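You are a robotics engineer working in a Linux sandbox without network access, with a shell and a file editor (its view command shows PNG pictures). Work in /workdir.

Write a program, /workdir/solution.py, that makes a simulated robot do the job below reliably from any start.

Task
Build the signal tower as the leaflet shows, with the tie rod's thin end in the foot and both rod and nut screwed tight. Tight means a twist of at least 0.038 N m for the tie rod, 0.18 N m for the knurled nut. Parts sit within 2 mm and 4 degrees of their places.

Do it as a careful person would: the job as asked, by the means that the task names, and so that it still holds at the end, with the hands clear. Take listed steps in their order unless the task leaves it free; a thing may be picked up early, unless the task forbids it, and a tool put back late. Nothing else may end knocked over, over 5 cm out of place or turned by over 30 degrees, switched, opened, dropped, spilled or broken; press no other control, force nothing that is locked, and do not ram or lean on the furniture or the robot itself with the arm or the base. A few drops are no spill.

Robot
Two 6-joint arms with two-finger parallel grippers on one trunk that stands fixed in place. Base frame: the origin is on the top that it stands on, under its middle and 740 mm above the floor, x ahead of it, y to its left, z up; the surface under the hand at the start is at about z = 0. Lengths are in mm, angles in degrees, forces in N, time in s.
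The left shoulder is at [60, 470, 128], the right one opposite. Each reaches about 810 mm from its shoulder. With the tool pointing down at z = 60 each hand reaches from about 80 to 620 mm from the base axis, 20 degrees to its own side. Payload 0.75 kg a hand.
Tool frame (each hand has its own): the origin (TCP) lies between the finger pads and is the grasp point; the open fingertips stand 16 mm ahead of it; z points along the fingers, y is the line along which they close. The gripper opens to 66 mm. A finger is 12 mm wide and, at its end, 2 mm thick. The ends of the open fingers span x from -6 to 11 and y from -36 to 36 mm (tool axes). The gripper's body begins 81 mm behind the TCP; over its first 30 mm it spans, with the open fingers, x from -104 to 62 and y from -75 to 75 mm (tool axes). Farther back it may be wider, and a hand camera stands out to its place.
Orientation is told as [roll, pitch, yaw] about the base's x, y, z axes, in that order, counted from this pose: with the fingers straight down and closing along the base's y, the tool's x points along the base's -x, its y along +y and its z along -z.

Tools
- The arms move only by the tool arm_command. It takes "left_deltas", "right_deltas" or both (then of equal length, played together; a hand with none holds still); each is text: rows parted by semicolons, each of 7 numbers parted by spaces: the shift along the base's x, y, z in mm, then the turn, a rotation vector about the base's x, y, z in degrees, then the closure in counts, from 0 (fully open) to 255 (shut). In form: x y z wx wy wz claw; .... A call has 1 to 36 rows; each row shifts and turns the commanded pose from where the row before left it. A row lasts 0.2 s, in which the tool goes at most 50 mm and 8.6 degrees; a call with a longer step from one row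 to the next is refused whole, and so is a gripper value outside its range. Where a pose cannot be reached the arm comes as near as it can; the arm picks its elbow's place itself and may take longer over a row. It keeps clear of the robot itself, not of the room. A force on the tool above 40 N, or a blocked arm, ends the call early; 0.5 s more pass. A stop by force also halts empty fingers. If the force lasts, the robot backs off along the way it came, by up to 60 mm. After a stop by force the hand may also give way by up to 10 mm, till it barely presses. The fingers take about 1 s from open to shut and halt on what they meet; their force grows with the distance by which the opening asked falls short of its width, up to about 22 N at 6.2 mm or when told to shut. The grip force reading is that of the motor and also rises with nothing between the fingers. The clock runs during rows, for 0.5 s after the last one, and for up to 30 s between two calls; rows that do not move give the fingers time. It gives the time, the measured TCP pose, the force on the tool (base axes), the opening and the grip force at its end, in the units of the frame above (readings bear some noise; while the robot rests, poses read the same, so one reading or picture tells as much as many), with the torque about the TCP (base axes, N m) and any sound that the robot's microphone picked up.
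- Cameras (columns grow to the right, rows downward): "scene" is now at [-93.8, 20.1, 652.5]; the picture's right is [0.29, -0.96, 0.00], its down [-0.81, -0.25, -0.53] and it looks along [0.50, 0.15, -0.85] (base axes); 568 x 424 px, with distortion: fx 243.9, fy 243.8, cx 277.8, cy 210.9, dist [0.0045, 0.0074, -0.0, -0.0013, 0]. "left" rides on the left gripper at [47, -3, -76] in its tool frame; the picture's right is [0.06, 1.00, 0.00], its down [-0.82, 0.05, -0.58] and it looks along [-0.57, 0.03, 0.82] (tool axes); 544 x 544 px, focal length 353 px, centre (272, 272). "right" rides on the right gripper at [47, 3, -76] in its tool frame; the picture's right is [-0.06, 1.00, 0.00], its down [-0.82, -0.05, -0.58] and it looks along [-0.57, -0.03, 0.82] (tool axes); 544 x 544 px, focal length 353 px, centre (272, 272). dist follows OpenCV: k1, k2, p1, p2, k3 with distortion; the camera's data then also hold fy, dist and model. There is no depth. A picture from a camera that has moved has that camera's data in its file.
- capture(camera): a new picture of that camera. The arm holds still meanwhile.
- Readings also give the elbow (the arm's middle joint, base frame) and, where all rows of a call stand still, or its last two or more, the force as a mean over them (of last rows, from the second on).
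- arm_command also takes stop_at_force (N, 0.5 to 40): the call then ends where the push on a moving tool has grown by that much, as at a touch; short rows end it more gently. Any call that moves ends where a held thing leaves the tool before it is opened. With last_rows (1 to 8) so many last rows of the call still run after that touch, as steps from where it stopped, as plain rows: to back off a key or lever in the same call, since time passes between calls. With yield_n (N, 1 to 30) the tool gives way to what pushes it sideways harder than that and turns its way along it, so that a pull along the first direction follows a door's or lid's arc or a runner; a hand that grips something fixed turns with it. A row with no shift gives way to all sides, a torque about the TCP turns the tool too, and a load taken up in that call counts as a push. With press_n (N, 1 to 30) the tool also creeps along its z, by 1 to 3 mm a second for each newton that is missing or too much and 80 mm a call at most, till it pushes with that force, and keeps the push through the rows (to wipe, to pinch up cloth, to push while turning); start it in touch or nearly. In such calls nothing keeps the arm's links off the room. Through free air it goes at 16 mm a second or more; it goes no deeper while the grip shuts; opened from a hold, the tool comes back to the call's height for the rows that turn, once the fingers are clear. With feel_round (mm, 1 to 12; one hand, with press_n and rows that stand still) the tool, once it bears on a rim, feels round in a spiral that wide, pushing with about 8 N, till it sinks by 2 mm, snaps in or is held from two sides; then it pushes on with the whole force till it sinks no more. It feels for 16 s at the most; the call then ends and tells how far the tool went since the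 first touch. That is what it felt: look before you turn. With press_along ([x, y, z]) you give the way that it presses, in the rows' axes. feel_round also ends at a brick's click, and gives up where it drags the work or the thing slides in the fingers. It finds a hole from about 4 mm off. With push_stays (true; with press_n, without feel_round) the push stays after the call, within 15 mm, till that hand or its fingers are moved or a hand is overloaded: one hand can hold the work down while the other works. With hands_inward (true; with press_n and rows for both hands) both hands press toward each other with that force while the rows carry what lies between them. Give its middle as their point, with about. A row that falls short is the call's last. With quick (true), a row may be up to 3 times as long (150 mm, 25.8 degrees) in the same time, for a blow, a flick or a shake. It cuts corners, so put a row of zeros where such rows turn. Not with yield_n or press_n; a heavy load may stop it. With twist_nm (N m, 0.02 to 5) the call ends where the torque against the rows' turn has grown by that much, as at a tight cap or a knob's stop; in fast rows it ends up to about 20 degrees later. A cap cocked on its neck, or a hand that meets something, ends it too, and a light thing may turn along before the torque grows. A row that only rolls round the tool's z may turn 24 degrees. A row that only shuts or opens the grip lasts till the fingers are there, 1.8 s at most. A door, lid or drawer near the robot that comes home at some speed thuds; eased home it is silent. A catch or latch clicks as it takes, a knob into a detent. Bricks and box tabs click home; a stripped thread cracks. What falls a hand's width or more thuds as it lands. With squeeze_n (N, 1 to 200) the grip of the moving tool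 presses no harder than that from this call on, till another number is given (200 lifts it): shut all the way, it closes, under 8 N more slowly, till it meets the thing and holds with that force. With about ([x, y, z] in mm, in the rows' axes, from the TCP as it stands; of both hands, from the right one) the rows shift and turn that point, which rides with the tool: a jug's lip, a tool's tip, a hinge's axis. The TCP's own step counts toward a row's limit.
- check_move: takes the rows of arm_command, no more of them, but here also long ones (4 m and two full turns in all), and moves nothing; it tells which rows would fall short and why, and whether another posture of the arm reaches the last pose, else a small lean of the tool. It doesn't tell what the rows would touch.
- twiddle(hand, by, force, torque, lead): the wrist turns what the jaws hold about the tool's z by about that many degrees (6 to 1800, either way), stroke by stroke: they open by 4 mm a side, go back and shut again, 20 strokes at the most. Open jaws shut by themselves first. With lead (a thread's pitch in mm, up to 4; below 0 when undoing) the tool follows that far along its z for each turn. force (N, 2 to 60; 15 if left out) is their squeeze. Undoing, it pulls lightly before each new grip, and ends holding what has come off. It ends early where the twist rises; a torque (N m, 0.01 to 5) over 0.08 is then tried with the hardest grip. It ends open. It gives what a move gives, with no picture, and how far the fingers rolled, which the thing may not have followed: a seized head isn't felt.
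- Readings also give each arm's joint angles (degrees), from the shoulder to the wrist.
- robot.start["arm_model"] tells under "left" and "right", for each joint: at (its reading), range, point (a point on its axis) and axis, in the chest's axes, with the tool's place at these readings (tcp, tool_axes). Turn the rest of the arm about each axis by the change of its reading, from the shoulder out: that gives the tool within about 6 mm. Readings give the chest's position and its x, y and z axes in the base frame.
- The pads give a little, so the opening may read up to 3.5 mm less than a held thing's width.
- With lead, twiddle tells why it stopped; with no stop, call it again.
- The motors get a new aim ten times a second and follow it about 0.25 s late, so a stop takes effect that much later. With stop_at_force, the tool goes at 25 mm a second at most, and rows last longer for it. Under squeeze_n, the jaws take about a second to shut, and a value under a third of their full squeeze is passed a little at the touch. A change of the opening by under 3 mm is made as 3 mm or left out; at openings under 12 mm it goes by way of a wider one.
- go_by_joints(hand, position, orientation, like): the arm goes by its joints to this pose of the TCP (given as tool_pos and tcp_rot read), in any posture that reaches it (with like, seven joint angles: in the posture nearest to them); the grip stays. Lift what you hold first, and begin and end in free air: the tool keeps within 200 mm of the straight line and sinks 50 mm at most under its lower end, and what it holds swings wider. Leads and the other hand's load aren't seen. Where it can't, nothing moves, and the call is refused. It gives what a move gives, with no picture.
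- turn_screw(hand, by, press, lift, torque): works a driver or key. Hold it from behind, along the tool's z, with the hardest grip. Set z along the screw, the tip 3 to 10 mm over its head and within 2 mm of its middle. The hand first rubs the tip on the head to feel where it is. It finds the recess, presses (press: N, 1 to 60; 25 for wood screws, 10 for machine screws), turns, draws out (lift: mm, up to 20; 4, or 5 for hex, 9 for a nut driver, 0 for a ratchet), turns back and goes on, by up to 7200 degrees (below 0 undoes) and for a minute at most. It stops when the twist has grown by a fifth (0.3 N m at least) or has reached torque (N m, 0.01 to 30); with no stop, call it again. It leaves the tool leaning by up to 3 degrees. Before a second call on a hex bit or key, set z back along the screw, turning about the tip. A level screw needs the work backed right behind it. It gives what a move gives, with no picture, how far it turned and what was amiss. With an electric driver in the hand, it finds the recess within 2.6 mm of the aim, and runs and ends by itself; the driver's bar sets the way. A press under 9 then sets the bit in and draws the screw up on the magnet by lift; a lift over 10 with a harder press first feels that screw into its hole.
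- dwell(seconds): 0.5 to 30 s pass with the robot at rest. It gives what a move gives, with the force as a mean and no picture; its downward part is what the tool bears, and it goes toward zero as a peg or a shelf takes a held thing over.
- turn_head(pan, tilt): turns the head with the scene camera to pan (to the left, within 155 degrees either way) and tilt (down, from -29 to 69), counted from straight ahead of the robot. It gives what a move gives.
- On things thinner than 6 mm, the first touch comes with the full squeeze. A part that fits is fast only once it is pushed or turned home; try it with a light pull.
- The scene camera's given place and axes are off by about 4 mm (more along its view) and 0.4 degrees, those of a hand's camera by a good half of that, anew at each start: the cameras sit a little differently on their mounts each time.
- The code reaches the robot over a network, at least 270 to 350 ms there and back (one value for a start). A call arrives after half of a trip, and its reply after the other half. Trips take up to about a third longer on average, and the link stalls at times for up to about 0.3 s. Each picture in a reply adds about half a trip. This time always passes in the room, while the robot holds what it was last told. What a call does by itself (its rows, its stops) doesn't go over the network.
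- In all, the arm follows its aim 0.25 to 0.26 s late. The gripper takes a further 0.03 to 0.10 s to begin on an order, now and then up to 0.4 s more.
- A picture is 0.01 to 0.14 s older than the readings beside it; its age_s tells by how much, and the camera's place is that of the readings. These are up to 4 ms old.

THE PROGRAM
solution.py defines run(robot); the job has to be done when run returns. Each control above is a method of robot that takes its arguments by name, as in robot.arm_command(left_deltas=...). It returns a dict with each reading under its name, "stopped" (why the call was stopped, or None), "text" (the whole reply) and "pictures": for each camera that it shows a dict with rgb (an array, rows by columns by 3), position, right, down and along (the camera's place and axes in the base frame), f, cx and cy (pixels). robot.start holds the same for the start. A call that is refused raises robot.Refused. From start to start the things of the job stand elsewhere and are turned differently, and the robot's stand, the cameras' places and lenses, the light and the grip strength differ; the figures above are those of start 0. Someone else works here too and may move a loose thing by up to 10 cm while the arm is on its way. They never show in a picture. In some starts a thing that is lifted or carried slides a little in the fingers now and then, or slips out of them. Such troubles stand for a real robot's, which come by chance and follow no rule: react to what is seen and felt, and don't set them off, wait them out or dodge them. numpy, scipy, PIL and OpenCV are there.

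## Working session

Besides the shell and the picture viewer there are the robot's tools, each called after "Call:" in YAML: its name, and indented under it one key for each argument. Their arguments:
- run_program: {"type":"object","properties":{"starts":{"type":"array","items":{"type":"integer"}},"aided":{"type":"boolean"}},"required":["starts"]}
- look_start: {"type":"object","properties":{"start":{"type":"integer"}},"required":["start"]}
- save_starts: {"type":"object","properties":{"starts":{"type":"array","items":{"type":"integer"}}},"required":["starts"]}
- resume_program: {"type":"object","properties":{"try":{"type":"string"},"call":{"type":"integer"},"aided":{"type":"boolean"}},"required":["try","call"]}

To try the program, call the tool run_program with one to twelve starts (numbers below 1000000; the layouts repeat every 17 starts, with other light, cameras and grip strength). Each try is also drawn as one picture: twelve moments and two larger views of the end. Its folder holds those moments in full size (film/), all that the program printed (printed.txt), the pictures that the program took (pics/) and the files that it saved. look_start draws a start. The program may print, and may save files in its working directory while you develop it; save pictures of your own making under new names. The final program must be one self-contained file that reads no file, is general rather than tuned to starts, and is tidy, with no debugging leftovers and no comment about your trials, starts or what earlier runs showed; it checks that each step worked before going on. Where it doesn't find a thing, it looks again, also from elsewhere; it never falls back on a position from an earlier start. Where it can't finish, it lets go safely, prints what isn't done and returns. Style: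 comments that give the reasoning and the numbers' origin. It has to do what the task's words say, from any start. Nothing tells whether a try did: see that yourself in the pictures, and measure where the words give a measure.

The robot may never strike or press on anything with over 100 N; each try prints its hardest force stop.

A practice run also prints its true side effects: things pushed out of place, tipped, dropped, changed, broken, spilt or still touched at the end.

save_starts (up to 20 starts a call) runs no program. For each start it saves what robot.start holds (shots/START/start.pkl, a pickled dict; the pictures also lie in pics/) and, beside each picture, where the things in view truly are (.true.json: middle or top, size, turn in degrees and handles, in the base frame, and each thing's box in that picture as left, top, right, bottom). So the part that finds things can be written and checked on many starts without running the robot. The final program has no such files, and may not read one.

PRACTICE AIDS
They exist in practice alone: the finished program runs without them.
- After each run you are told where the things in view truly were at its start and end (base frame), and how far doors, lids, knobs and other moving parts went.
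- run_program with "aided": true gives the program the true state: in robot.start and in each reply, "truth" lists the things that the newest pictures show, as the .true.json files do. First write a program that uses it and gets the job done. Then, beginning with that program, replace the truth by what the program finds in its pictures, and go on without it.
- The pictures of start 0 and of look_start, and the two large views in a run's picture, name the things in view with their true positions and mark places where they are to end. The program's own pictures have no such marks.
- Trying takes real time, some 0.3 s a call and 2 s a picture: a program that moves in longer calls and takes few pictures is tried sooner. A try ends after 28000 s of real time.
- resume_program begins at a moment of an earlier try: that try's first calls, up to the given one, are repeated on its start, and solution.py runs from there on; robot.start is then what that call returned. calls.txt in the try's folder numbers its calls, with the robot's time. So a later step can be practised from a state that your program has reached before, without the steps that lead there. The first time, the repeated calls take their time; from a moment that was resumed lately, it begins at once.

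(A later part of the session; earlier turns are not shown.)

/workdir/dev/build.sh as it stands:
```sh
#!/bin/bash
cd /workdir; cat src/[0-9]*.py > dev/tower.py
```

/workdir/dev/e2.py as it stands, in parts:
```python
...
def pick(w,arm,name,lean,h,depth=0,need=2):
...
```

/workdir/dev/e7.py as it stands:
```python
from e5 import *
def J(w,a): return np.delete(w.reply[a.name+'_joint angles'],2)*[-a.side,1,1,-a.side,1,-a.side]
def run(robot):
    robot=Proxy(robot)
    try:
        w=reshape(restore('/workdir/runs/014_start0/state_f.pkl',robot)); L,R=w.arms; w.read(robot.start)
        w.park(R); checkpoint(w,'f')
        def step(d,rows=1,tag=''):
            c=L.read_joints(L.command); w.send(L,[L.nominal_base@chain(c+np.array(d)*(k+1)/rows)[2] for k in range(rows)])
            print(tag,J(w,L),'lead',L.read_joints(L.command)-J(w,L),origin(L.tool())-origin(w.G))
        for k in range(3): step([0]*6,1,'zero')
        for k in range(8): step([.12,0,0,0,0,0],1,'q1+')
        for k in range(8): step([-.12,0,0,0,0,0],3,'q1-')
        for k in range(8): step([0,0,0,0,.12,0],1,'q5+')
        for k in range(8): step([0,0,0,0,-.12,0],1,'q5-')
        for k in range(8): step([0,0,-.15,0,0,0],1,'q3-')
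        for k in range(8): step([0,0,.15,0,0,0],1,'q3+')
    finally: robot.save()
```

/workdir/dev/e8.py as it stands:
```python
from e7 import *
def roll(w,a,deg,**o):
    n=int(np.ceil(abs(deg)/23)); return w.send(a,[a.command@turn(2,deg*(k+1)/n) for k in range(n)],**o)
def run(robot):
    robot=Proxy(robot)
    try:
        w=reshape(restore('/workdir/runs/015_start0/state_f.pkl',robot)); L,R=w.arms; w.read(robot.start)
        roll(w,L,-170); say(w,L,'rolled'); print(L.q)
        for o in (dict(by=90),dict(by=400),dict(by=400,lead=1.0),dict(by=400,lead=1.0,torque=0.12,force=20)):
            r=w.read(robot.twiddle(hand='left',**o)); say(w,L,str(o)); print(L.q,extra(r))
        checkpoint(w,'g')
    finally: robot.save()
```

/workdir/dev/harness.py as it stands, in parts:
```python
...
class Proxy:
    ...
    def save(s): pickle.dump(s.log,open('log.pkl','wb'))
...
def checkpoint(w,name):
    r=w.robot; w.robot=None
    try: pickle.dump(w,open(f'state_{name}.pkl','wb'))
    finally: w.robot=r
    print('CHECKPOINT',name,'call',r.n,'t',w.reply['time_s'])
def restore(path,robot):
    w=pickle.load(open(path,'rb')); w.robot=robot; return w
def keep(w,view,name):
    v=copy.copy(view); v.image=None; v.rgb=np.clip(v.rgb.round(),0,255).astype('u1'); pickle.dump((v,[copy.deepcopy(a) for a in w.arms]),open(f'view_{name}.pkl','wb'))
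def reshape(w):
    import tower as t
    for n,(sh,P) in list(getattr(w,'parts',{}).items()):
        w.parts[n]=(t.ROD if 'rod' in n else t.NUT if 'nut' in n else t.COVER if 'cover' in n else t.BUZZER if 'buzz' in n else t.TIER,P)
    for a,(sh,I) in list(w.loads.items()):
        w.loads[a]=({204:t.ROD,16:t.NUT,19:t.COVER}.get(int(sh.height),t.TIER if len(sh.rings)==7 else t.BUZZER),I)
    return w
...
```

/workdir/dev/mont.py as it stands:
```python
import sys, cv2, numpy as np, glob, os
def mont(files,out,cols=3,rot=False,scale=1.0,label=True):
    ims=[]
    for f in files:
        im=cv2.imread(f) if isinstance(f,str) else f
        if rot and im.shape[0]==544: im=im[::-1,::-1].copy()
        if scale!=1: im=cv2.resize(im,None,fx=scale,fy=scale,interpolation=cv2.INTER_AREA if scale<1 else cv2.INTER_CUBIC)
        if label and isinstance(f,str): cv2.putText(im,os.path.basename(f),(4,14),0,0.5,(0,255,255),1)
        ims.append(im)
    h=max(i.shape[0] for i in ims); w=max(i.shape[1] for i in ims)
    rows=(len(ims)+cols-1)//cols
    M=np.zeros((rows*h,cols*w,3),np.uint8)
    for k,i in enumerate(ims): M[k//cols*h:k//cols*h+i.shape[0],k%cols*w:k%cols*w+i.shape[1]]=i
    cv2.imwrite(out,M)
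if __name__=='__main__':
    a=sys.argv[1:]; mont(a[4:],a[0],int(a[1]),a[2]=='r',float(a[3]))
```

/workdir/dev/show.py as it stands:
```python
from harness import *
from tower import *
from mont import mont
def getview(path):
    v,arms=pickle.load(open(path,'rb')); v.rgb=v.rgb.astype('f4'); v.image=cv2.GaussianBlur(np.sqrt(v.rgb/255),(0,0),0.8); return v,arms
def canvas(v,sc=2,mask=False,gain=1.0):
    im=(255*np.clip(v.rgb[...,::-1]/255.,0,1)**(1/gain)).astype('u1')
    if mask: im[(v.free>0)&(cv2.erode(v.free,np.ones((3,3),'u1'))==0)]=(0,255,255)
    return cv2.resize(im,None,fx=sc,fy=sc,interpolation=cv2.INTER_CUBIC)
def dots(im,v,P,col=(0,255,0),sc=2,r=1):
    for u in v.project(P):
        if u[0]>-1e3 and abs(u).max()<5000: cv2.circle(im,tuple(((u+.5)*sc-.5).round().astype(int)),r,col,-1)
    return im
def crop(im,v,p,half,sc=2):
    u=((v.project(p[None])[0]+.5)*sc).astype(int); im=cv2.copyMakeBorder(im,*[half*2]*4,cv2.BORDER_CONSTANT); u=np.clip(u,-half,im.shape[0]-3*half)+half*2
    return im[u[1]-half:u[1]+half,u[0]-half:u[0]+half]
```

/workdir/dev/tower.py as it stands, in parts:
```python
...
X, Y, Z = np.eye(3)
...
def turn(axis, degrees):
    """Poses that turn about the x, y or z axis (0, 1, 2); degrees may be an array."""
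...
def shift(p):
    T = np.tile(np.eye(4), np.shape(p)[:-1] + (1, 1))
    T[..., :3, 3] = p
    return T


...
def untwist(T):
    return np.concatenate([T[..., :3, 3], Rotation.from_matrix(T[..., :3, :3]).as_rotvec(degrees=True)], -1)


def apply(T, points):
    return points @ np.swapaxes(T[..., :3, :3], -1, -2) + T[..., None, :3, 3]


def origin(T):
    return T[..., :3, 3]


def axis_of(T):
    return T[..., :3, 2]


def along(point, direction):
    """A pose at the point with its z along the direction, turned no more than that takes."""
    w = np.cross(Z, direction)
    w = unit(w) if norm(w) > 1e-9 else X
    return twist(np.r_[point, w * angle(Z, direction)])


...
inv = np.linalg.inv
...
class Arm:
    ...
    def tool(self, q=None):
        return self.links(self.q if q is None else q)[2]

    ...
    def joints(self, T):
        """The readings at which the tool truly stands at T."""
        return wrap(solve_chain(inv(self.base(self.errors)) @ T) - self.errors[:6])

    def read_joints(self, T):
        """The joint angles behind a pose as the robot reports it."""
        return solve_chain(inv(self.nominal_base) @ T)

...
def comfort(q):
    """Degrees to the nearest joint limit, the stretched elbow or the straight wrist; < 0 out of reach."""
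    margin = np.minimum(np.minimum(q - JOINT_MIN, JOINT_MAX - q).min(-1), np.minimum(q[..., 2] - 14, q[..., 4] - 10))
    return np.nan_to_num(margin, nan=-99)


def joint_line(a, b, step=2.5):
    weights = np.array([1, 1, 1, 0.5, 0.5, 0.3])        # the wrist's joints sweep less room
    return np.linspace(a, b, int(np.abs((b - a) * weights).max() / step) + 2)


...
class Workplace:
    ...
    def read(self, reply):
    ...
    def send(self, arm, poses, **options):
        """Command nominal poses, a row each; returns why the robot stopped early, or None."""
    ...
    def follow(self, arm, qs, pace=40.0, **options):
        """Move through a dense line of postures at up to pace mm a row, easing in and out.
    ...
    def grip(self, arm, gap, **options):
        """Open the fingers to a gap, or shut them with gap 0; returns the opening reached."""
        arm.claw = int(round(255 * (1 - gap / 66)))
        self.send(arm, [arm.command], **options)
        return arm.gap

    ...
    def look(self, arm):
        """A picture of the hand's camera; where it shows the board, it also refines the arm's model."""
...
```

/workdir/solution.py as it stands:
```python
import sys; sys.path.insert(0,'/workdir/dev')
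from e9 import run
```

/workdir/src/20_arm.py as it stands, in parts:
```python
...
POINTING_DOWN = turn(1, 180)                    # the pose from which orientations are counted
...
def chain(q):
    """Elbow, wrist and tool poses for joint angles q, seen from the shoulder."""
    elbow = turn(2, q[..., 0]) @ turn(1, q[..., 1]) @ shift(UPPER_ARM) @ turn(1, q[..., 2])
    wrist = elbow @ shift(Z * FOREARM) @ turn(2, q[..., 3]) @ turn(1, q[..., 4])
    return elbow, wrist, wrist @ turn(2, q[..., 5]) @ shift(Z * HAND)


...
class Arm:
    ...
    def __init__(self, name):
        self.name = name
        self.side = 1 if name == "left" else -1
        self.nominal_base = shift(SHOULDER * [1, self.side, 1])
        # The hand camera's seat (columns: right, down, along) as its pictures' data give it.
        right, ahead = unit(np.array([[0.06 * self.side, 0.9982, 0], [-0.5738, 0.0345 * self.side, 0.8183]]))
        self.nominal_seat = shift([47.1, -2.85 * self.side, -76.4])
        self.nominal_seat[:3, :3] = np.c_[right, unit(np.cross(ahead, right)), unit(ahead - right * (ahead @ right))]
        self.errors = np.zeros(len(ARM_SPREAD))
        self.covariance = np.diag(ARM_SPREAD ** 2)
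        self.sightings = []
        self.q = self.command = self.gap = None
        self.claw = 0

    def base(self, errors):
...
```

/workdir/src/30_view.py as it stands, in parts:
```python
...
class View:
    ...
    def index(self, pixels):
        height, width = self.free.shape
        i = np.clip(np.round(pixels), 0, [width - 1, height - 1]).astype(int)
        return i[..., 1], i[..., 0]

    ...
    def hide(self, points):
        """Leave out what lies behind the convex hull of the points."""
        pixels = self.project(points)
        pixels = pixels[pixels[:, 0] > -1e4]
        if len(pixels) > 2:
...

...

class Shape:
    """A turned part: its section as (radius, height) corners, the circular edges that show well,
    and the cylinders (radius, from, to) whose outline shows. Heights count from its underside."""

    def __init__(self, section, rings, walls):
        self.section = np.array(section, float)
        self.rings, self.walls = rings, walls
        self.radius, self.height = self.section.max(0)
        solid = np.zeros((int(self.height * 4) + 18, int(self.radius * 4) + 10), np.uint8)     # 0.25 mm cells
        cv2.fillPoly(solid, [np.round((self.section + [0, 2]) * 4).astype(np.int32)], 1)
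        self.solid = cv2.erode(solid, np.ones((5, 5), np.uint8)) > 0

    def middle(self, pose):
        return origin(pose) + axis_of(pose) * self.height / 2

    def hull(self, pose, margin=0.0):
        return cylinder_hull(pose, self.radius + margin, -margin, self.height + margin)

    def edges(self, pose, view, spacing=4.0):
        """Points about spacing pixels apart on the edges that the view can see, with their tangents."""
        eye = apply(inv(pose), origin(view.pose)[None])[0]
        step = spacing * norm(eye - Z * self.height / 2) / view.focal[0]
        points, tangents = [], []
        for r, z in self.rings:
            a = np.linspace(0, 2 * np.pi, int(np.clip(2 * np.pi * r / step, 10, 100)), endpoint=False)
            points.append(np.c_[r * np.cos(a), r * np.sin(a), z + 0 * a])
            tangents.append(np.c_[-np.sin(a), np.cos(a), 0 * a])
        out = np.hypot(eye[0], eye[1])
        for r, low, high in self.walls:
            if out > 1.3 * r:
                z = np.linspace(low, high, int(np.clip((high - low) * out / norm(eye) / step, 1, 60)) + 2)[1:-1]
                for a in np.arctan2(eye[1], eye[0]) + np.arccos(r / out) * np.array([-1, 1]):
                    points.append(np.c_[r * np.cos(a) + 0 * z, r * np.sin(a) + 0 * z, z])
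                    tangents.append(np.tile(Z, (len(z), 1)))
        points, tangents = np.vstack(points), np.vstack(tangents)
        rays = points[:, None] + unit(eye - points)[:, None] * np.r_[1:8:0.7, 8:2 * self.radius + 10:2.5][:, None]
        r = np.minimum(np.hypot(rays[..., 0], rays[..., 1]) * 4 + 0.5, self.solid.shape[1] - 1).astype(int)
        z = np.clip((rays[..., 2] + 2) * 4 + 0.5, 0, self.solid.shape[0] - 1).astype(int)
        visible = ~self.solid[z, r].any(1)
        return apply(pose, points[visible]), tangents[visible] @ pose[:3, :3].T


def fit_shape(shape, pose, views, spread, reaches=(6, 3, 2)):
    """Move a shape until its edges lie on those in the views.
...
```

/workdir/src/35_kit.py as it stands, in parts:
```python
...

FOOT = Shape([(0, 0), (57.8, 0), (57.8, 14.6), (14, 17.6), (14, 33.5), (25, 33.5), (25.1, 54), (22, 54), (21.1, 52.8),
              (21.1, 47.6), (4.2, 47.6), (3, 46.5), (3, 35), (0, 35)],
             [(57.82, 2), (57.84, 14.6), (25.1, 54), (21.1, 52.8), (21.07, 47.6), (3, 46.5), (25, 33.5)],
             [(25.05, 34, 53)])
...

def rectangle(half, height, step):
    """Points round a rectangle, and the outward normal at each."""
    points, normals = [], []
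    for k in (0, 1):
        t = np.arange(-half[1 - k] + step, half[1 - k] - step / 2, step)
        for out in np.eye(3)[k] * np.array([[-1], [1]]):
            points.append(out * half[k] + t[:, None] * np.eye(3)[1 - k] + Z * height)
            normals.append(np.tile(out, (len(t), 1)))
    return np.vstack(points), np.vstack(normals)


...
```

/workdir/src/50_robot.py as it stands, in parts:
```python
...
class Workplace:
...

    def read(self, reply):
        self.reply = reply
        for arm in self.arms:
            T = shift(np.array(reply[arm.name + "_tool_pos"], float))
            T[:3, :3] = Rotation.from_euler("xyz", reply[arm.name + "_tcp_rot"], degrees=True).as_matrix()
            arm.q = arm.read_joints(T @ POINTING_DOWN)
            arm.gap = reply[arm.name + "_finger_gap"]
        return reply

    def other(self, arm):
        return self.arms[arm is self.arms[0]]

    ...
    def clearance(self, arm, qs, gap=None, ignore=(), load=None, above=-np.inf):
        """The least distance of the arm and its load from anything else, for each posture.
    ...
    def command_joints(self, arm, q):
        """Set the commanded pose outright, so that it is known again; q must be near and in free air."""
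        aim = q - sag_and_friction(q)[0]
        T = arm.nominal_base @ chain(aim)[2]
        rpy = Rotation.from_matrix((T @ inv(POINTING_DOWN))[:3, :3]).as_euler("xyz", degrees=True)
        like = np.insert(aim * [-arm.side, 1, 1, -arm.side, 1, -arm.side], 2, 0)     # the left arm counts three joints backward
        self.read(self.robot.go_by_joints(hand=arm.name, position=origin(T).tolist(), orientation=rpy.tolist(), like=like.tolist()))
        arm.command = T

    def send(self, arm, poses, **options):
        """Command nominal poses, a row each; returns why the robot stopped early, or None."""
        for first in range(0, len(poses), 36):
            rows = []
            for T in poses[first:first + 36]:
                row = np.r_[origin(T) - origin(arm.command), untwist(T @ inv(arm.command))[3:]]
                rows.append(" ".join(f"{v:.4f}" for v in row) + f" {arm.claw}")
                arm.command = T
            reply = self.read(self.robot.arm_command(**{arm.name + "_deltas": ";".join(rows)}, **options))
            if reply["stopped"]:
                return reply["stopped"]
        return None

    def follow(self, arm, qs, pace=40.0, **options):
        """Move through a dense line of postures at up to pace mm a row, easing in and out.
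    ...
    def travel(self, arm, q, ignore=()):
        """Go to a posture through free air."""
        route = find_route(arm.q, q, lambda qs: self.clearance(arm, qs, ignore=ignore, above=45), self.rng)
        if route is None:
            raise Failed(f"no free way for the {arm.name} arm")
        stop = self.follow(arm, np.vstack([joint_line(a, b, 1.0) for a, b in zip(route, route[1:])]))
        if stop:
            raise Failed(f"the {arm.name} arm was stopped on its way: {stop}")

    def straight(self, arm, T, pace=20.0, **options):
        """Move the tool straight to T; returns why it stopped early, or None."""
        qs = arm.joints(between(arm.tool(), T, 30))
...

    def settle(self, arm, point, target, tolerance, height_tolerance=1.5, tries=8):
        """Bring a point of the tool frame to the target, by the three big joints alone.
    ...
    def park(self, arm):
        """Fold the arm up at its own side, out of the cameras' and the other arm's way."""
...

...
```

```bash
cd /workdir; head -32 $(ls -d runs/* | tail -1)/printed.txt | cut -c1-260
```

```text
[4 t=166.2] shut tcp [211.69  19.1  219.23] cmd-read [-2.76 -0.59  7.39] F [0.3, -0.5, 2.3] M [0.11, -0.03, -0.05] gap 6.8 
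[5 t=170.2] stroke 0 q6 149.3 lag 0.65 total 299 tcp [211.8   19.31 218.4 ] cmd-read [-2.86 -0.79  8.19] F [0.0, 1.2, -0.2] M [-0.05, -0.1, 0.05] gap 6.8 
     left joints allow a turn about the tool's z of: [20.0, -320.0]
    rod [210.98  20.18  54.16] [ 0.08 -0.3  57.3 ] 0.93
[9 t=177.3] shut tcp [211.48  18.61 218.11] cmd-read [-2.56 -0.09  8.49] F [1.8, -3.5, 2.7] M [0.05, -0.06, -0.05] gap 6.8 
[10 t=181.4] stroke 1 q6 149.8 lag 0.63 total 598 tcp [212.3   18.62 217.2 ] cmd-read [-3.36 -0.09  9.39] F [2.5, -4.2, 4.5] M [0.12, 0.02, 0.02] gap 7.2 
     left joints allow a turn about the tool's z of: [20.0, -320.0]
    rod [211.22  19.79  54.07] [ 0.08 -0.24 57.3 ] 0.89
[14 t=188.4] shut tcp [211.58  18.51 216.89] cmd-read [-2.66  0.01  9.69] F [1.3, -2.1, 1.0] M [0.08, -0.05, -0.03] gap 6.8 
[15 t=193.3] stroke 2 q6 149.4 lag 0.68 total 897 tcp [212.3   18.62 216.36] cmd-read [-3.36 -0.09 10.19] F [0.3, -0.7, 0.4] M [0.06, -0.07, 0.06] gap 7.2 
     left joints allow a turn about the tool's z of: [20.0, -320.0]
    rod [211.18  19.87  54.35] [ 0.21 -0.41 57.3 ] 0.88
[19 t=200.3] shut tcp [211.7   19.62 216.23] cmd-read [-2.76 -1.09 10.29] F [0.7, -1.8, 0.5] M [0.1, 0.03, -0.06] gap 6.8 
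[20 t=204.0] stroke 3 q6 149.3 lag 0.65 total 1196 tcp [211.39  19.32 215.74] cmd-read [-2.46 -0.79 10.79] F [0.2, 1.8, 0.3] M [-0.13, -0.06, 0.02] gap 7.2 
     left joints allow a turn about the tool's z of: [20.0, -320.0]
    rod [211.1   19.7   54.62] [ 0.21 -0.51 57.3 ] 0.87
[24 t=211.0] shut tcp [211.39  19.12 215.76] cmd-read [-2.46 -0.59 10.79] F [2.0, 0.8, 1.1] M [0.05, 0.04, -0.05] gap 6.8 
[25 t=214.7] stroke 4 q6 149.6 lag 0.70 total 1495 tcp [212.    19.02 215.44] cmd-read [-3.06 -0.49 11.09] F [0.9, 0.4, 1.1] M [-0.14, -0.09, 0.03] gap 7.2 
     left joints allow a turn about the tool's z of: [20.0, -320.0]
    rod [211.14  19.31  54.74] [ 0.23 -0.47 57.3 ] 0.91
[29 t=221.5] shut tcp [211.38  18.42 215.46] cmd-read [-2.46  0.11 11.09] F [2.1, -2.1, -0.2] M [0.05, 0.03, -0.03] gap 6.8 
[30 t=225.2] stroke 5 q6 149.3 lag 0.77 total 1794 tcp [212.21  19.23 215.04] cmd-read [-3.26 -0.69 11.49] F [-0.2, 2.0, 0.0] M [-0.15, 0.05, 0.02] gap 7.2 
     left joints allow a turn about the tool's z of: [20.0, -320.0]
    rod [211.4   18.64  54.67] [ 0.22 -0.25 57.3 ] 0.93
[34 t=232.2] shut tcp [211.08  18.31 215.96] cmd-read [-2.16  0.21 10.59] F [1.0, -0.7, -0.5] M [0.01, 0.06, -0.08] gap 6.8 
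[35 t=235.9] stroke 6 q6 149.5 lag 0.72 total 2093 tcp [212.61  19.03 215.24] cmd-read [-3.66 -0.49 11.29] F [2.2, 0.2, 0.6] M [-0.02, 0.09, 0.05] gap 7.2 
     left joints allow a turn about the tool's z of: [20.0, -320.0]
    rod [211.48  18.77  55.09] [ 0.25 -0.48 57.3 ] 0.89
[39 t=242.7] shut tcp [211.39  18.52 215.93] cmd-read [-2.46  0.01 10.59] F [-0.1, 0.1, 1.1] M [-0.13, -0.11, -0.02] gap 6.8 
[40 t=248.8] stroke 7 q6 149.7 lag 0.40 total 2392 tcp [211.09  19.42 216.1 ] cmd-read [-2.16 -0.89 10.39] F [-0.9, 1.7, 1.4] M [0.01, 0.08, 0.05] gap 7.2 
     left joints allow a turn about the tool's z of: [20.0, -320.0]
    rod [211.42  18.58  55.27] [ 0.31 -0.56 57.3 ] 0.91
```

```bash
cd /workdir; cat > dev/e9.py <<'EOF'
from e8 import *
def lag(a): return a.read_joints(a.command)[5]-a.q[5]
def resync(w,a):
    r=w.reply; T=shift(np.array(r[a.name+'_tool_pos'],float)); T[:3,:3]=Rotation.from_euler('xyz',r[a.name+'_tcp_rot'],degrees=True).as_matrix(); a.command=T@POINTING_DOWN
def run(robot):
    robot=Proxy(robot)
    try:
        w=reshape(restore('/workdir/runs/015_start0/state_f.pkl',robot)); L,R=w.arms; w.read(robot.start)
        w.grip(L,20); total=0
        for k,(tw,deg,step) in enumerate([(.02,300,23),(.02,300,12),(.03,300,23),(.03,300,12),(.04,300,23),(.03,300,23),(.04,300,23),(.03,300,23),(.03,300,23)]+[(t,60,s) for t in (.02,.03,.04,.05) for s in (20,6)]):
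            w.follow(L,joint_line(L.q,np.r_[L.joints(w.G)[:5],-150],1)); v=w.look(L); keep(w,v,f'o{k}'); w.grip(L,0); q0=L.q[5]; t0=w.reply['time_s']
            n=int(np.ceil(deg/step)); stop=w.send(L,[L.command@turn(2,deg*(j+1)/n) for j in range(n)],twist_nm=tw); total+=L.q[5]-q0
            print(f'{k} tw {tw} step {step} turned {L.q[5]-q0:.0f} total {total:.0f} dt {w.reply["time_s"]-t0:.1f}',origin(L.tool()),w.reply['left_moment'][2],stop)
            if stop: resync(w,L)
            w.grip(L,20)
        checkpoint(w,'g')
    finally: robot.save()
EOF
```

```text
(no output)
```

Call:
resume_program:
  try: "runs/015_start0"
  call: 88

```text
start 0: the program ran to its end; ended at 396 s after 93 calls; force stops 0; side effects: none; picture: runs/019_start0/film.png
truly, at the start (base frame, mm): buzzer middle [192.0, -181.0, 26.0], turned 104.0 degrees; white lamp tier middle [387.0, 143.0, 26.0], turned 0.0 degrees; blue lamp tier middle [276.0, -146.0, 26.0], turned -109.0 degrees; green lamp tier middle [147.0, 282.0, 26.0], turned 152.0 degrees; orange lamp tier middle [321.0, 271.0, 26.0], turned -134.0 degrees; red lamp tier middle [124.0, 196.0, 26.0], turned 111.0 degrees; tower cover middle [158.0, -103.0, 19.0], turned -56.0 degrees; tie rod middle [366.0, -158.0, 25.0], turned 0.0 degrees; knurled nut middle [326.0, -223.0, 17.0], turned 97.0 degrees; signal tower leaflet middle [527.0, 17.0, 133.0], turned -90.0 degrees; tower kit board middle [260.0, 20.0, 13.0], turned -90.0 degrees; tower foot middle [215.0, 20.0, 36.0], turned -90.0 degrees
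truly, at the end (base frame, mm): buzzer middle [192.0, -181.0, 26.0], turned 104.0 degrees; white lamp tier middle [387.0, 143.0, 26.0], turned 0.0 degrees; blue lamp tier middle [276.0, -146.0, 26.0], turned -109.0 degrees; green lamp tier middle [147.0, 282.0, 26.0], turned 152.0 degrees; orange lamp tier middle [321.0, 271.0, 26.0], turned -134.0 degrees; red lamp tier middle [124.0, 196.0, 26.0], turned 111.0 degrees; tower cover middle [158.0, -103.0, 19.0], turned -56.0 degrees; tie rod middle [214.0, 21.0, 150.0], turned 83.0 degrees; knurled nut middle [326.0, -223.0, 17.0], turned 97.0 degrees; tower foot middle [214.0, 21.0, 36.0], turned -93.0 degrees; tower kit board middle [260.0, 20.0, 13.0], turned -90.0 degrees; signal tower leaflet middle [527.0, 17.0, 133.0], turned -90.0 degrees
0 tw 0.02 step 23 turned 299 total 299 dt 5.3 [211.07  20.33 222.63] 0.01 None
1 tw 0.02 step 12 turned 299 total 598 dt 10.4 [213.1   17.98 223.4 ] 0.08 None
2 tw 0.03 step 23 turned 299 total 897 dt 4.8 [209.53  20.76 227.05] 0.05 None
3 tw 0.03 step 12 turned 299 total 1197 dt 10.6 [209.46  21.07 221.8 ] 0.07 None
4 tw 0.04 step 23 turned 299 total 1496 dt 5.0 [208.71  21.56 220.23] 0.08 None
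5 tw 0.03 step 23 turned 299 total 1795 dt 5.3 [209.89  21.85 221.22] 0.06 None
6 tw 0.04 step 23 turned 299 total 2094 dt 6.5 [208.73  22.11 220.08] 0.04 None
7 tw 0.03 step 23 turned 67 total 2161 dt 2.4 [214.23  22.97 219.06] -0.07 stopped in row 4 (left hand): the torque grew by the amount asked; the commanded pose is now the measured one
8 tw 0.03 step 23 turned 190 total 2351 dt 4.2 [215.09  23.63 232.63] -0.07 stopped in row 9 (left hand): the held thing left the tool; the commanded pose is now the measured one
9 tw 0.02 step 20 turned 48 total 2400 dt 1.8 [213.38  21.8  240.57] -0.03 stopped in row 3 (left hand): the torque grew by the amount asked; the commanded pose is now the measured one
10 tw 0.02 step 6 turned 19 total 2418 dt 2.2 [211.75  22.66 233.92] -0.11 stopped in row 4 (left hand): the torque grew by the amount asked; the commanded pose is now the measured one
11 tw 0.03 step 20 turned 51 total 2469 dt 1.9 [209.83  19.77 232.15] -0.06 stopped in row 3 (left hand): the torque grew by the amount asked; the commanded pose is now the measured one
12 tw 0.03 step 6 turned 18 total 2487 dt 2.1 [211.    20.94 228.87] -0.11 stopped in row 4 (left hand): the torque grew by the amount asked; the commanded pose is now the measured one
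13 tw 0.04 step 20 turned 59 total 2546 dt 2.0 [211.07  20.72 228.21] 0.09 None
14 tw 0.04 step 6 turned 21 total 2567 dt 2.5 [210.52  19.67 228.15] -0.07 stopped in row 5 (left hand): the torque grew by the amount asked; the commanded pose is now the measured one
15 tw 0.05 step 20 turned 59 total 2626 dt 1.9 [212.48  21.23 228.29] 0.08 None
16 tw 0.05 step 6 turned 59 total 2686 dt 4.9 [209.42  19.88 228.22] 0.05 None
CHECKPOINT g call 93 t 395.8
```

```bash
cd /workdir; python - <<'EOF'
s=open('src/30_view.py').read()
old=s[s.index('class Shape:'):s.index('    def middle(self, pose):')]
new='''class Shape:
    """A turned part: its sections as (radius, height) corners, the circular edges that show well,
    and the cylinders (radius, from, to) whose outline shows. Heights count from its underside."""

    def __init__(self, sections, rings, walls):
        self.sections = [np.array(section, float) for section in sections]
        self.rings, self.walls = rings, walls
        self.radius, self.height = np.vstack(self.sections).max(0)
        solid = np.zeros((int(self.height * 4) + 18, int(self.radius * 4) + 10), np.uint8)     # 0.25 mm cells
        for section in self.sections:
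            cv2.fillPoly(solid, [np.round((section + [0, 2]) * 4).astype(np.int32)], 1)
        self.solid = cv2.erode(solid, np.ones((5, 5), np.uint8)) > 0

    @staticmethod
    def stack(parts):
        """One shape from several on a common axis, given as (shape, height of its underside)."""
        return Shape([section + [0, z] for shape, z in parts for section in shape.sections],
                     [(r, h + z) for shape, z in parts for r, h in shape.rings],
                     [(r, low + z, high + z) for shape, z in parts for r, low, high in shape.walls])

'''
s=s.replace(old,new)
s=s.replace("np.r_[1:8:0.7, 8:2 * self.radius + 10:2.5][:, None]","np.r_[1:8:0.7, 8:np.hypot(2 * self.radius, self.height):2.5][:, None]")
open('src/30_view.py','w').write(s)
s=open('src/35_kit.py').read()
old=s[s.index('FOOT = Shape'):s.index('def rectangle')]
new='''FOOT = Shape([[(0, 0), (57.8, 0), (57.8, 14.6), (14, 17.6), (14, 33.5), (25, 33.5), (25.1, 54), (22, 54), (21.1, 52.8),
               (21.1, 47.6), (4.2, 47.6), (3, 46.5), (3, 35), (0, 35)]],
             [(57.82, 2), (57.84, 14.6), (25.1, 54), (21.1, 52.8), (21.07, 47.6), (3, 46.5), (25, 33.5)], [(25.05, 34, 53)])
TIER = Shape([[(7, 0), (20, 0), (20.5, 6), (25, 6), (25, 33), (22, 33), (21, 32), (21, 27), (4.35, 27), (4.35, 3)]],
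             [(25, 33), (20.96, 32), (16.85, 27.3), (7.3, 27.1), (4.35, 26.7), (25, 6.2), (20, 0)], [(25, 7, 32)])
BUZZER = Shape(TIER.sections, [(24.9, 33), (22.06, 33), (20.9, 27.2), (4.3, 26.75), (24.9, 6.2), (20, 0)], [(24.9, 7, 32)])
COVER = Shape([[(7, 0), (20, 0), (20.5, 5.7), (25, 5.7), (25.1, 15), (21, 19), (4.35, 19), (4.35, 3)]],
              [(21, 19), (25.1, 15), (25, 5.7), (4.1, 19), (20, 0)], [(25.05, 6, 15)])
NUT = Shape([[(4.5, 0), (8.5, 0), (8.5, 5), (12.6, 5), (12.6, 16), (3.85, 16), (3.85, 1)]],
            [(12.6, 16), (3.85, 16.2), (12.55, 5.2), (8.5, 0)], [(12.6, 6, 15)])
ROD = Shape([[(0, 0), (1.7, 0), (2.85, 1.3), (2.85, 9), (4, 9), (4, 186.7), (3.8, 203.2), (3.1, 204), (0, 204)]],
            [(2.85, 1.3), (4, 9), (3.9, 186.7), (3.75, 203.2)], [(4, 10, 186), (2.85, 2, 8), (3.8, 188, 202)])

# The leaflet's order, and where each part's underside ends up above the foot's: the rod's shoulder
# comes down on the floor of the foot's recess, and each tier adds 27 mm.
SHAPES = {"rod": ROD, "buzzer": BUZZER, "white": TIER, "blue": TIER, "green": TIER, "orange": TIER, "red": TIER,
          "cover": COVER, "nut": NUT}
SEATS = dict(zip(SHAPES, [38.6, 48, 75, 102, 129, 156, 183, 210.3, 229.3]))
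HOLE = 47.6                                     # height of the floor in which the foot's thread begins
ROD_TOP = SEATS["rod"] + ROD.height


'''
s=s.replace(old,new); open('src/35_kit.py','w').write(s)

s=open('src/50_robot.py').read()
old=s[s.index('    def read(self, reply):'):s.index('    def other(self')]
new='''    def read(self, reply):
        self.reply = reply
        for arm in self.arms:
            T = shift(np.array(reply[arm.name + "_tool_pos"], float))
            T[:3, :3] = Rotation.from_euler("xyz", reply[arm.name + "_tcp_rot"], degrees=True).as_matrix()
            arm.q = arm.read_joints(T @ POINTING_DOWN)
            arm.gap = reply[arm.name + "_finger_gap"]
        return reply

'''
s=s.replace(old,new)
s=s.replace('''            if reply["stopped"]:
                return reply["stopped"]
''','''            if reply["stopped"]:
                # A stop sets the commanded pose to where the tool was just then, which is not told.
                arm.command, arm.command_known = arm.nominal_base @ chain(arm.q)[2], False
                return reply["stopped"]
''')
s=s.replace('''        arm.command = T

    def send''','''        arm.command, arm.command_known = T, True

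    def send''')
s=s.replace('''        """Go to a posture through free air."""
''','''        """Go to a posture through free air."""
        if not arm.command_known:
            self.command_joints(arm, arm.q)
''')
open('src/50_robot.py','w').write(s)
s=open('src/20_arm.py').read()
s=s.replace("        self.claw = 0\n","        self.command_known = False\n        self.claw = 0\n")
open('src/20_arm.py','w').write(s)
EOF
cat > dev/x1.py <<'EOF'
from e9 import *
def tower_shape(done): return Shape.stack([(FOOT,0)]+[(SHAPES[n],SEATS[n]) for n in done])
def set_tower(w,W,done):
    w.tower=W; w.room.things.pop('tie rod',None)
    w.room.things['foot base']=(W,58,0,18); w.room.things['foot']=(W,26,0,max([54]+[SEATS[n]+SHAPES[n].height for n in done[1:]])); w.room.things['rod']=(W,4,0,ROD_TOP)
def held(w,arm,v):
    sh,I=w.loads[arm]; u=copy.copy(v); u.free=np.ones_like(v.free); Tt=arm.tool(v.q)
    Q,sc,cov=fit_shape(sh,Tt@I,[u],[2,2,2,4],(10,6,3,2)); print('   held',untwist(inv(Tt@I)@Q),round(sc,2),np.sqrt(np.diag(cov))); w.loads[arm]=(sh,inv(Tt)@Q)
def thread(w,arm,name,done,release=True):
    sh,I=w.loads[arm]; W=w.tower
    def poses(W,I,az,h,off=0):
        # part frame spun so that x points to the hand's back
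        back=-apply(inv(I),Z[None])[0]+origin(inv(I)); I=I@turn(2,np.degrees(np.arctan2(back[1],back[0])))
        return W@turn(2,az)@shift(np.array([-off,0,h]))@inv(I)
    off=sh.radius+18; end=SEATS[name] if name!='nut' else ROD_TOP-2
    Ts=np.stack([poses(W,I,AZ,ROD_TOP+10,off)]+[poses(W,I,AZ,h) for h in np.linspace(ROD_TOP+10,end,6)]+[poses(W,I,AZ,end,-50)],1)
    qs=arm.joints(Ts); c=comfort(qs).min(1); ok=c>3; cl=np.full(len(AZ),-99.); ld=w.loads.pop(arm)
    cl[ok]=w.clearance(arm,qs[ok].reshape(-1,6),66 if name!='nut' else 42,('foot',)).reshape(ok.sum(),-1).min(1); w.loads[arm]=ld
    sc=np.where(cl>3,np.minimum(c,30)+np.minimum(cl,15)-np.nan_to_num(np.abs(qs[:,0]-arm.q).max(1))/20,-1e9); k=sc.argmax(); az=AZ[k]; print(name,'az',az,'comfort',c[k],'clear',cl[k],qs[k,1])
    w.travel(arm,qs[k,0]); v=w.look(arm); keep(w,v,name+'_over'); held(w,arm,v); I=w.loads[arm][1]; v.hide(sh.hull(arm.tool(v.q)@I,1))
    W2,s,cov=fit_shape(tower_shape(done),W,[v],[3,3,1,.3]); print('   tower',origin(W2),'top',apply(W2,Z[None]*ROD_TOP)[0],axis_of(W2)*57.3,round(s,2),np.sqrt(np.diag(cov)),bool(v.registered)); W=W2
    def err(h): return untwist(inv(W@shift(Z*h))@along(origin(arm.tool()@I),axis_of(arm.tool()@I)))[:5]
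    w.straight(arm,poses(W,I,az,ROD_TOP+10),15); w.straight(arm,poses(W,I,az,ROD_TOP+3),5); print('   above',err(ROD_TOP)); n=w.robot.n
    w.settle(arm,origin(I),apply(W,Z[None]*(ROD_TOP+3))[0],1.2 if name!='nut' else .8); print('   settled',err(ROD_TOP),w.robot.n-n)
    if name=='nut':
        for h in (-2,-5,-8):
            s=w.straight(arm,poses(W,I,az,ROD_TOP+h),3); print('   in',h,err(ROD_TOP),w.reply[arm.name+'_wrist_force'],s)
    else:
        s=w.straight(arm,poses(W,I,az,ROD_TOP-12),5,stop_at_force=15); print('   in',err(ROD_TOP-12),w.reply[arm.name+'_wrist_force'],s)
        s=w.straight(arm,poses(W,I,az,end+8),10); print('   low',err(end+8),w.reply[arm.name+'_wrist_force'],s)
        s=w.straight(arm,poses(W,I,az,end-2),4); print('   seat',err(end),w.reply[arm.name+'_wrist_force'],s)
    v=w.look(arm); keep(w,v,name+'_seat'); held(w,arm,v)
    w.grip(arm,66 if name!='nut' else 42); del w.loads[arm]; print('   open',err(end))
    w.straight(arm,shift((W@turn(2,az))[:3,0]*50+Z*5)@arm.tool()); done.append(name); v=w.look(arm); keep(w,v,name+'_after')
    W2,s,cov=fit_shape(tower_shape(done[:-1] if name=='nut' else done),W,[v],[3,3,1,.3]); print('   after',origin(W2),axis_of(W2)*57.3,round(s,2),w.reply['time_s']); set_tower(w,shift(origin(W2)*[1,1,0]+Z*9),done)
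LONG={'buzzer':'buzzer','cover':'tower cover','nut':'knurled nut',**{c:c+' lamp tier' for c in ('white','blue','green','orange','red')}}
def run(robot):
    robot=Proxy(robot)
    try:
        w=reshape(restore('/workdir/runs/019_start0/state_g.pkl',robot)); L,R=w.arms; w.read(robot.start); L.command_known=False; R.command_known=True
        W=w.foot; w.foot=None; done=['rod']; w.grip(L,40); w.straight(L,L.tool()@shift(X*50)); set_tower(w,W,done); w.park(L)
        for name in list(SHAPES)[1:]:
            P=w.parts[LONG[name]][1]; arm=L if P[1,3]>0 else R
            w.park(w.other(arm)); w.grip(arm,66 if name!='nut' else 42)
            pick(w,arm,LONG[name],*{'cover':(40,12,10),'nut':(40,12.5,10)}.get(name,(47,22,0)))
            if name=='nut': checkpoint(w,'h')
            thread(w,arm,name,done)
        checkpoint(w,'i')
    finally: robot.save()
EOF
dev/build.sh; echo "import sys; sys.path.insert(0,'/workdir/dev')
from x1 import run" > solution.py; tail -1 runs/019_start0/calls.txt
```

```text
181 395.8 s arm_command
```

Call:
resume_program:
  try: "runs/019_start0"
  call: 181

```text
start 0: the program crashed; ended at 489 s after 47 calls; force stops 0; side effects: none; picture: runs/020_start0/film.png
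truly, at the start (base frame, mm): buzzer middle [192.0, -181.0, 26.0], turned 104.0 degrees; white lamp tier middle [387.0, 143.0, 26.0], turned 0.0 degrees; blue lamp tier middle [276.0, -146.0, 26.0], turned -109.0 degrees; green lamp tier middle [147.0, 282.0, 26.0], turned 152.0 degrees; orange lamp tier middle [321.0, 271.0, 26.0], turned -134.0 degrees; red lamp tier middle [124.0, 196.0, 26.0], turned 111.0 degrees; tower cover middle [158.0, -103.0, 19.0], turned -56.0 degrees; tie rod middle [366.0, -158.0, 25.0], turned 0.0 degrees; knurled nut middle [326.0, -223.0, 17.0], turned 97.0 degrees; signal tower leaflet middle [527.0, 17.0, 133.0], turned -90.0 degrees; tower kit board middle [260.0, 20.0, 13.0], turned -90.0 degrees; tower foot middle [215.0, 20.0, 36.0], turned -90.0 degrees
truly, at the end (base frame, mm): buzzer middle [214.0, 21.0, 74.0], turned -157.0 degrees; white lamp tier middle [214.0, 22.0, 101.0], turned -30.0 degrees; blue lamp tier middle [276.0, -146.0, 26.0], turned -109.0 degrees; green lamp tier middle [147.0, 282.0, 26.0], turned 152.0 degrees; orange lamp tier middle [321.0, 271.0, 26.0], turned -134.0 degrees; red lamp tier middle [124.0, 196.0, 26.0], turned 111.0 degrees; tower cover middle [158.0, -103.0, 19.0], turned -56.0 degrees; tie rod middle [214.0, 21.0, 150.0], turned 83.0 degrees; knurled nut middle [326.0, -223.0, 17.0], turned 97.0 degrees; tower foot middle [214.0, 21.0, 36.0], turned -93.0 degrees; tower kit board middle [260.0, 20.0, 13.0], turned -90.0 degrees; signal tower leaflet middle [527.0, 17.0, 133.0], turned -90.0 degrees
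.09]
   held [-0.33 -0.31  0.67 -0.28  0.05 -0.  ] 0.23 [0.11 0.16 0.19 0.75 0.65]
   tower [209.81  21.41   9.21] top [210.27  21.05 251.81] [ 0.11 -0.08 57.3 ] 0.75 [0.17 0.12 0.73 0.05 0.06] True
   above [ 1.98 -1.99  2.57 -0.22 -0.16]
   settled [ 0.22 -0.34  2.01  0.05 -0.3 ] 1
   in [-0.42  2.63  1.59  0.65 -0.35] [-0.5, 2.0, 2.4] None
   low [-0.03  2.75  3.18  0.82 -0.32] [-0.7, 2.4, 1.5] None
   seat [-0.25  3.09  2.22  0.72 -0.34] [-2.1, 0.3, 5.4] None
   held [ 0.87  0.86  0.44  0.53 -3.27 -0.  ] 0.32 [0.09 0.15 0.14 0.67 0.55]
   open [ 0.97  0.94 -2.09  0.15 -0.31]
   after [210.15  21.13   8.93] [-0.04  0.07 57.3 ] 0.73 441.5
white lamp tier [383.22 143.25   9.22] 0.7955390334572491 False [-61.63  21.7   99.54  52.51  66.37  71.74]
 above [ 0.19  0.08 25.94]
 down [-0.43 -0.06 -0.88] [-0.04  0.06 -0.22]
 settle [0.43 0.06 0.88] 0
 gap 47.5 21.6
 held [ 1.71  0.75 -1.47  1.7  -4.77 -0.  ] 0.5750798722044729 [0.18 0.13 0.16 0.8  0.87] 47.5
white az 170.0 comfort 38.92621727942378 clear 6.045378318184788 [-85.3   12.85  71.88  39.01  87.07 105.19]
   held [-2.68 -1.03  1.62 -2.26  5.16  0.  ] 0.75 [0.08 0.06 0.1  0.41 0.39]
   tower [209.78  21.24   9.18] top [210.56  21.55 251.78] [ 0.18  0.07 57.3 ] 0.88 [0.24 0.12 0.89 0.07 0.07] True
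   above [ 0.23  0.21  4.93 -0.28 -0.26]
   settled [ 0.01 -0.24  3.19 -0.13 -0.19] 1
   in [ 0.28 -0.87 -0.17  0.11 -0.05] [-1.4, -1.3, 0.6] None
   low [-0.59 -1.71  2.37  0.11 -0.08] [-0.1, -1.0, 1.7] None
   seat [ 0.58 -1.03  0.11 -0.6  -0.19] [-1.6, -1.4, 4.7] None
   held [-0.16 -0.01  0.04 -0.08  0.42 -0.  ] 0.63 [0.1  0.06 0.09 0.39 0.45]
   open [ 2.4   0.05 -1.62 -0.44 -0.12]
   after [209.88  20.78   9.31] [ 0.32  0.38 57.3 ] 0.74 487.9
Traceback (most recent call last):
  File "/workdir/dev/x1.py", line 44, in run
    w.park(w.other(arm)); w.grip(arm,66 if name!='nut' else 42)
    ~~~~~~^^^^^^^^^^^^^^
  File "/workdir/dev/tower.py", line 873, in park
    self.travel(arm, np.array([-5 * arm.side, -25, 115, 0, 70, np.clip(arm.q[5], -120, 120)]))
    ~~~~~~~~~~~^^^^^^^^^^^^^^^^^^^^^^^^^^^^^^^^^^^^^^^^^^^^^^^^^^^^^^^^^^^^^^^^^^^^^^^^^^^^^^^
  File "/workdir/dev/tower.py", line 795, in travel
    raise Failed(f"no free way for the {arm.name} arm")
tower.Failed: no free way for the left arm
```

```bash
cd /workdir; head -62 $(ls -d runs/* | tail -1)/printed.txt | cut -c1-200
```

```text
buzzer [ 188.14 -180.82    9.06] 0.8996138996138996 True [ 81.8   23.39  97.58 -29.93 100.09 -29.44]
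 above [ 2.09  1.64 24.68]
 down [ 0.12  0.63 -1.48] [ 0.02 -0.2   0.27]
 settle [-0.12 -0.63  1.48] 0
 gap 47.5 21.5
 held [ 1.93  0.18  0.46  0.08 -4.    0.  ] 0.17427385892116182 [0.13 0.2  0.27 0.88 0.71] 47.5
buzzer az 210.0 comfort 34.35658765317217 clear 10.272144027105952 [  86.83   12.88   74.76  -43.99   68.85 -122.09]
   held [-0.33 -0.31  0.67 -0.28  0.05 -0.  ] 0.23 [0.11 0.16 0.19 0.75 0.65]
   tower [209.81  21.41   9.21] top [210.27  21.05 251.81] [ 0.11 -0.08 57.3 ] 0.75 [0.17 0.12 0.73 0.05 0.06] True
   above [ 1.98 -1.99  2.57 -0.22 -0.16]
   settled [ 0.22 -0.34  2.01  0.05 -0.3 ] 1
   in [-0.42  2.63  1.59  0.65 -0.35] [-0.5, 2.0, 2.4] None
   low [-0.03  2.75  3.18  0.82 -0.32] [-0.7, 2.4, 1.5] None
   seat [-0.25  3.09  2.22  0.72 -0.34] [-2.1, 0.3, 5.4] None
   held [ 0.87  0.86  0.44  0.53 -3.27 -0.  ] 0.32 [0.09 0.15 0.14 0.67 0.55]
   open [ 0.97  0.94 -2.09  0.15 -0.31]
   after [210.15  21.13   8.93] [-0.04  0.07 57.3 ] 0.73 441.5
white lamp tier [383.22 143.25   9.22] 0.7955390334572491 False [-61.63  21.7   99.54  52.51  66.37  71.74]
 above [ 0.19  0.08 25.94]
 down [-0.43 -0.06 -0.88] [-0.04  0.06 -0.22]
 settle [0.43 0.06 0.88] 0
 gap 47.5 21.6
 held [ 1.71  0.75 -1.47  1.7  -4.77 -0.  ] 0.5750798722044729 [0.18 0.13 0.16 0.8  0.87] 47.5
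white az 170.0 comfort 38.92621727942378 clear 6.045378318184788 [-85.3   12.85  71.88  39.01  87.07 105.19]
   held [-2.68 -1.03  1.62 -2.26  5.16  0.  ] 0.75 [0.08 0.06 0.1  0.41 0.39]
   tower [209.78  21.24   9.18] top [210.56  21.55 251.78] [ 0.18  0.07 57.3 ] 0.88 [0.24 0.12 0.89 0.07 0.07] True
   above [ 0.23  0.21  4.93 -0.28 -0.26]
   settled [ 0.01 -0.24  3.19 -0.13 -0.19] 1
   in [ 0.28 -0.87 -0.17  0.11 -0.05] [-1.4, -1.3, 0.6] None
   low [-0.59 -1.71  2.37  0.11 -0.08] [-0.1, -1.0, 1.7] None
   seat [ 0.58 -1.03  0.11 -0.6  -0.19] [-1.6, -1.4, 4.7] None
   held [-0.16 -0.01  0.04 -0.08  0.42 -0.  ] 0.63 [0.1  0.06 0.09 0.39 0.45]
   open [ 2.4   0.05 -1.62 -0.44 -0.12]
   after [209.88  20.78   9.31] [ 0.32  0.38 57.3 ] 0.74 487.9
Traceback (most recent call last):
  File "/workdir/dev/x1.py", line 44, in run
    w.park(w.other(arm)); w.grip(arm,66 if name!='nut' else 42)
    ~~~~~~^^^^^^^^^^^^^^
  File "/workdir/dev/tower.py", line 873, in park
    self.travel(arm, np.array([-5 * arm.side, -25, 115, 0, 70, np.clip(arm.q[5], -120, 120)]))
    ~~~~~~~~~~~^^^^^^^^^^^^^^^^^^^^^^^^^^^^^^^^^^^^^^^^^^^^^^^^^^^^^^^^^^^^^^^^^^^^^^^^^^^^^^^
  File "/workdir/dev/tower.py", line 795, in travel
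    raise Failed(f"no free way for the {arm.name} arm")
tower.Failed: no free way for the left arm
```

```bash
cd /workdir/dev; cat > s9.py <<'EOF'
from show import *
run=sys.argv[1]; ims=[]
for n in sys.argv[2:]:
    v,arms=getview(f'{run}/view_{n}.pkl'); ims.append(canvas(v,1,False,1.6))
mont(ims,'/tmp/m.png',3)
EOF
python s9.py ../runs/020_start0 buz_held buzzer_over buzzer_after whi_held white_over white_seat
```

```text
(no output)
```

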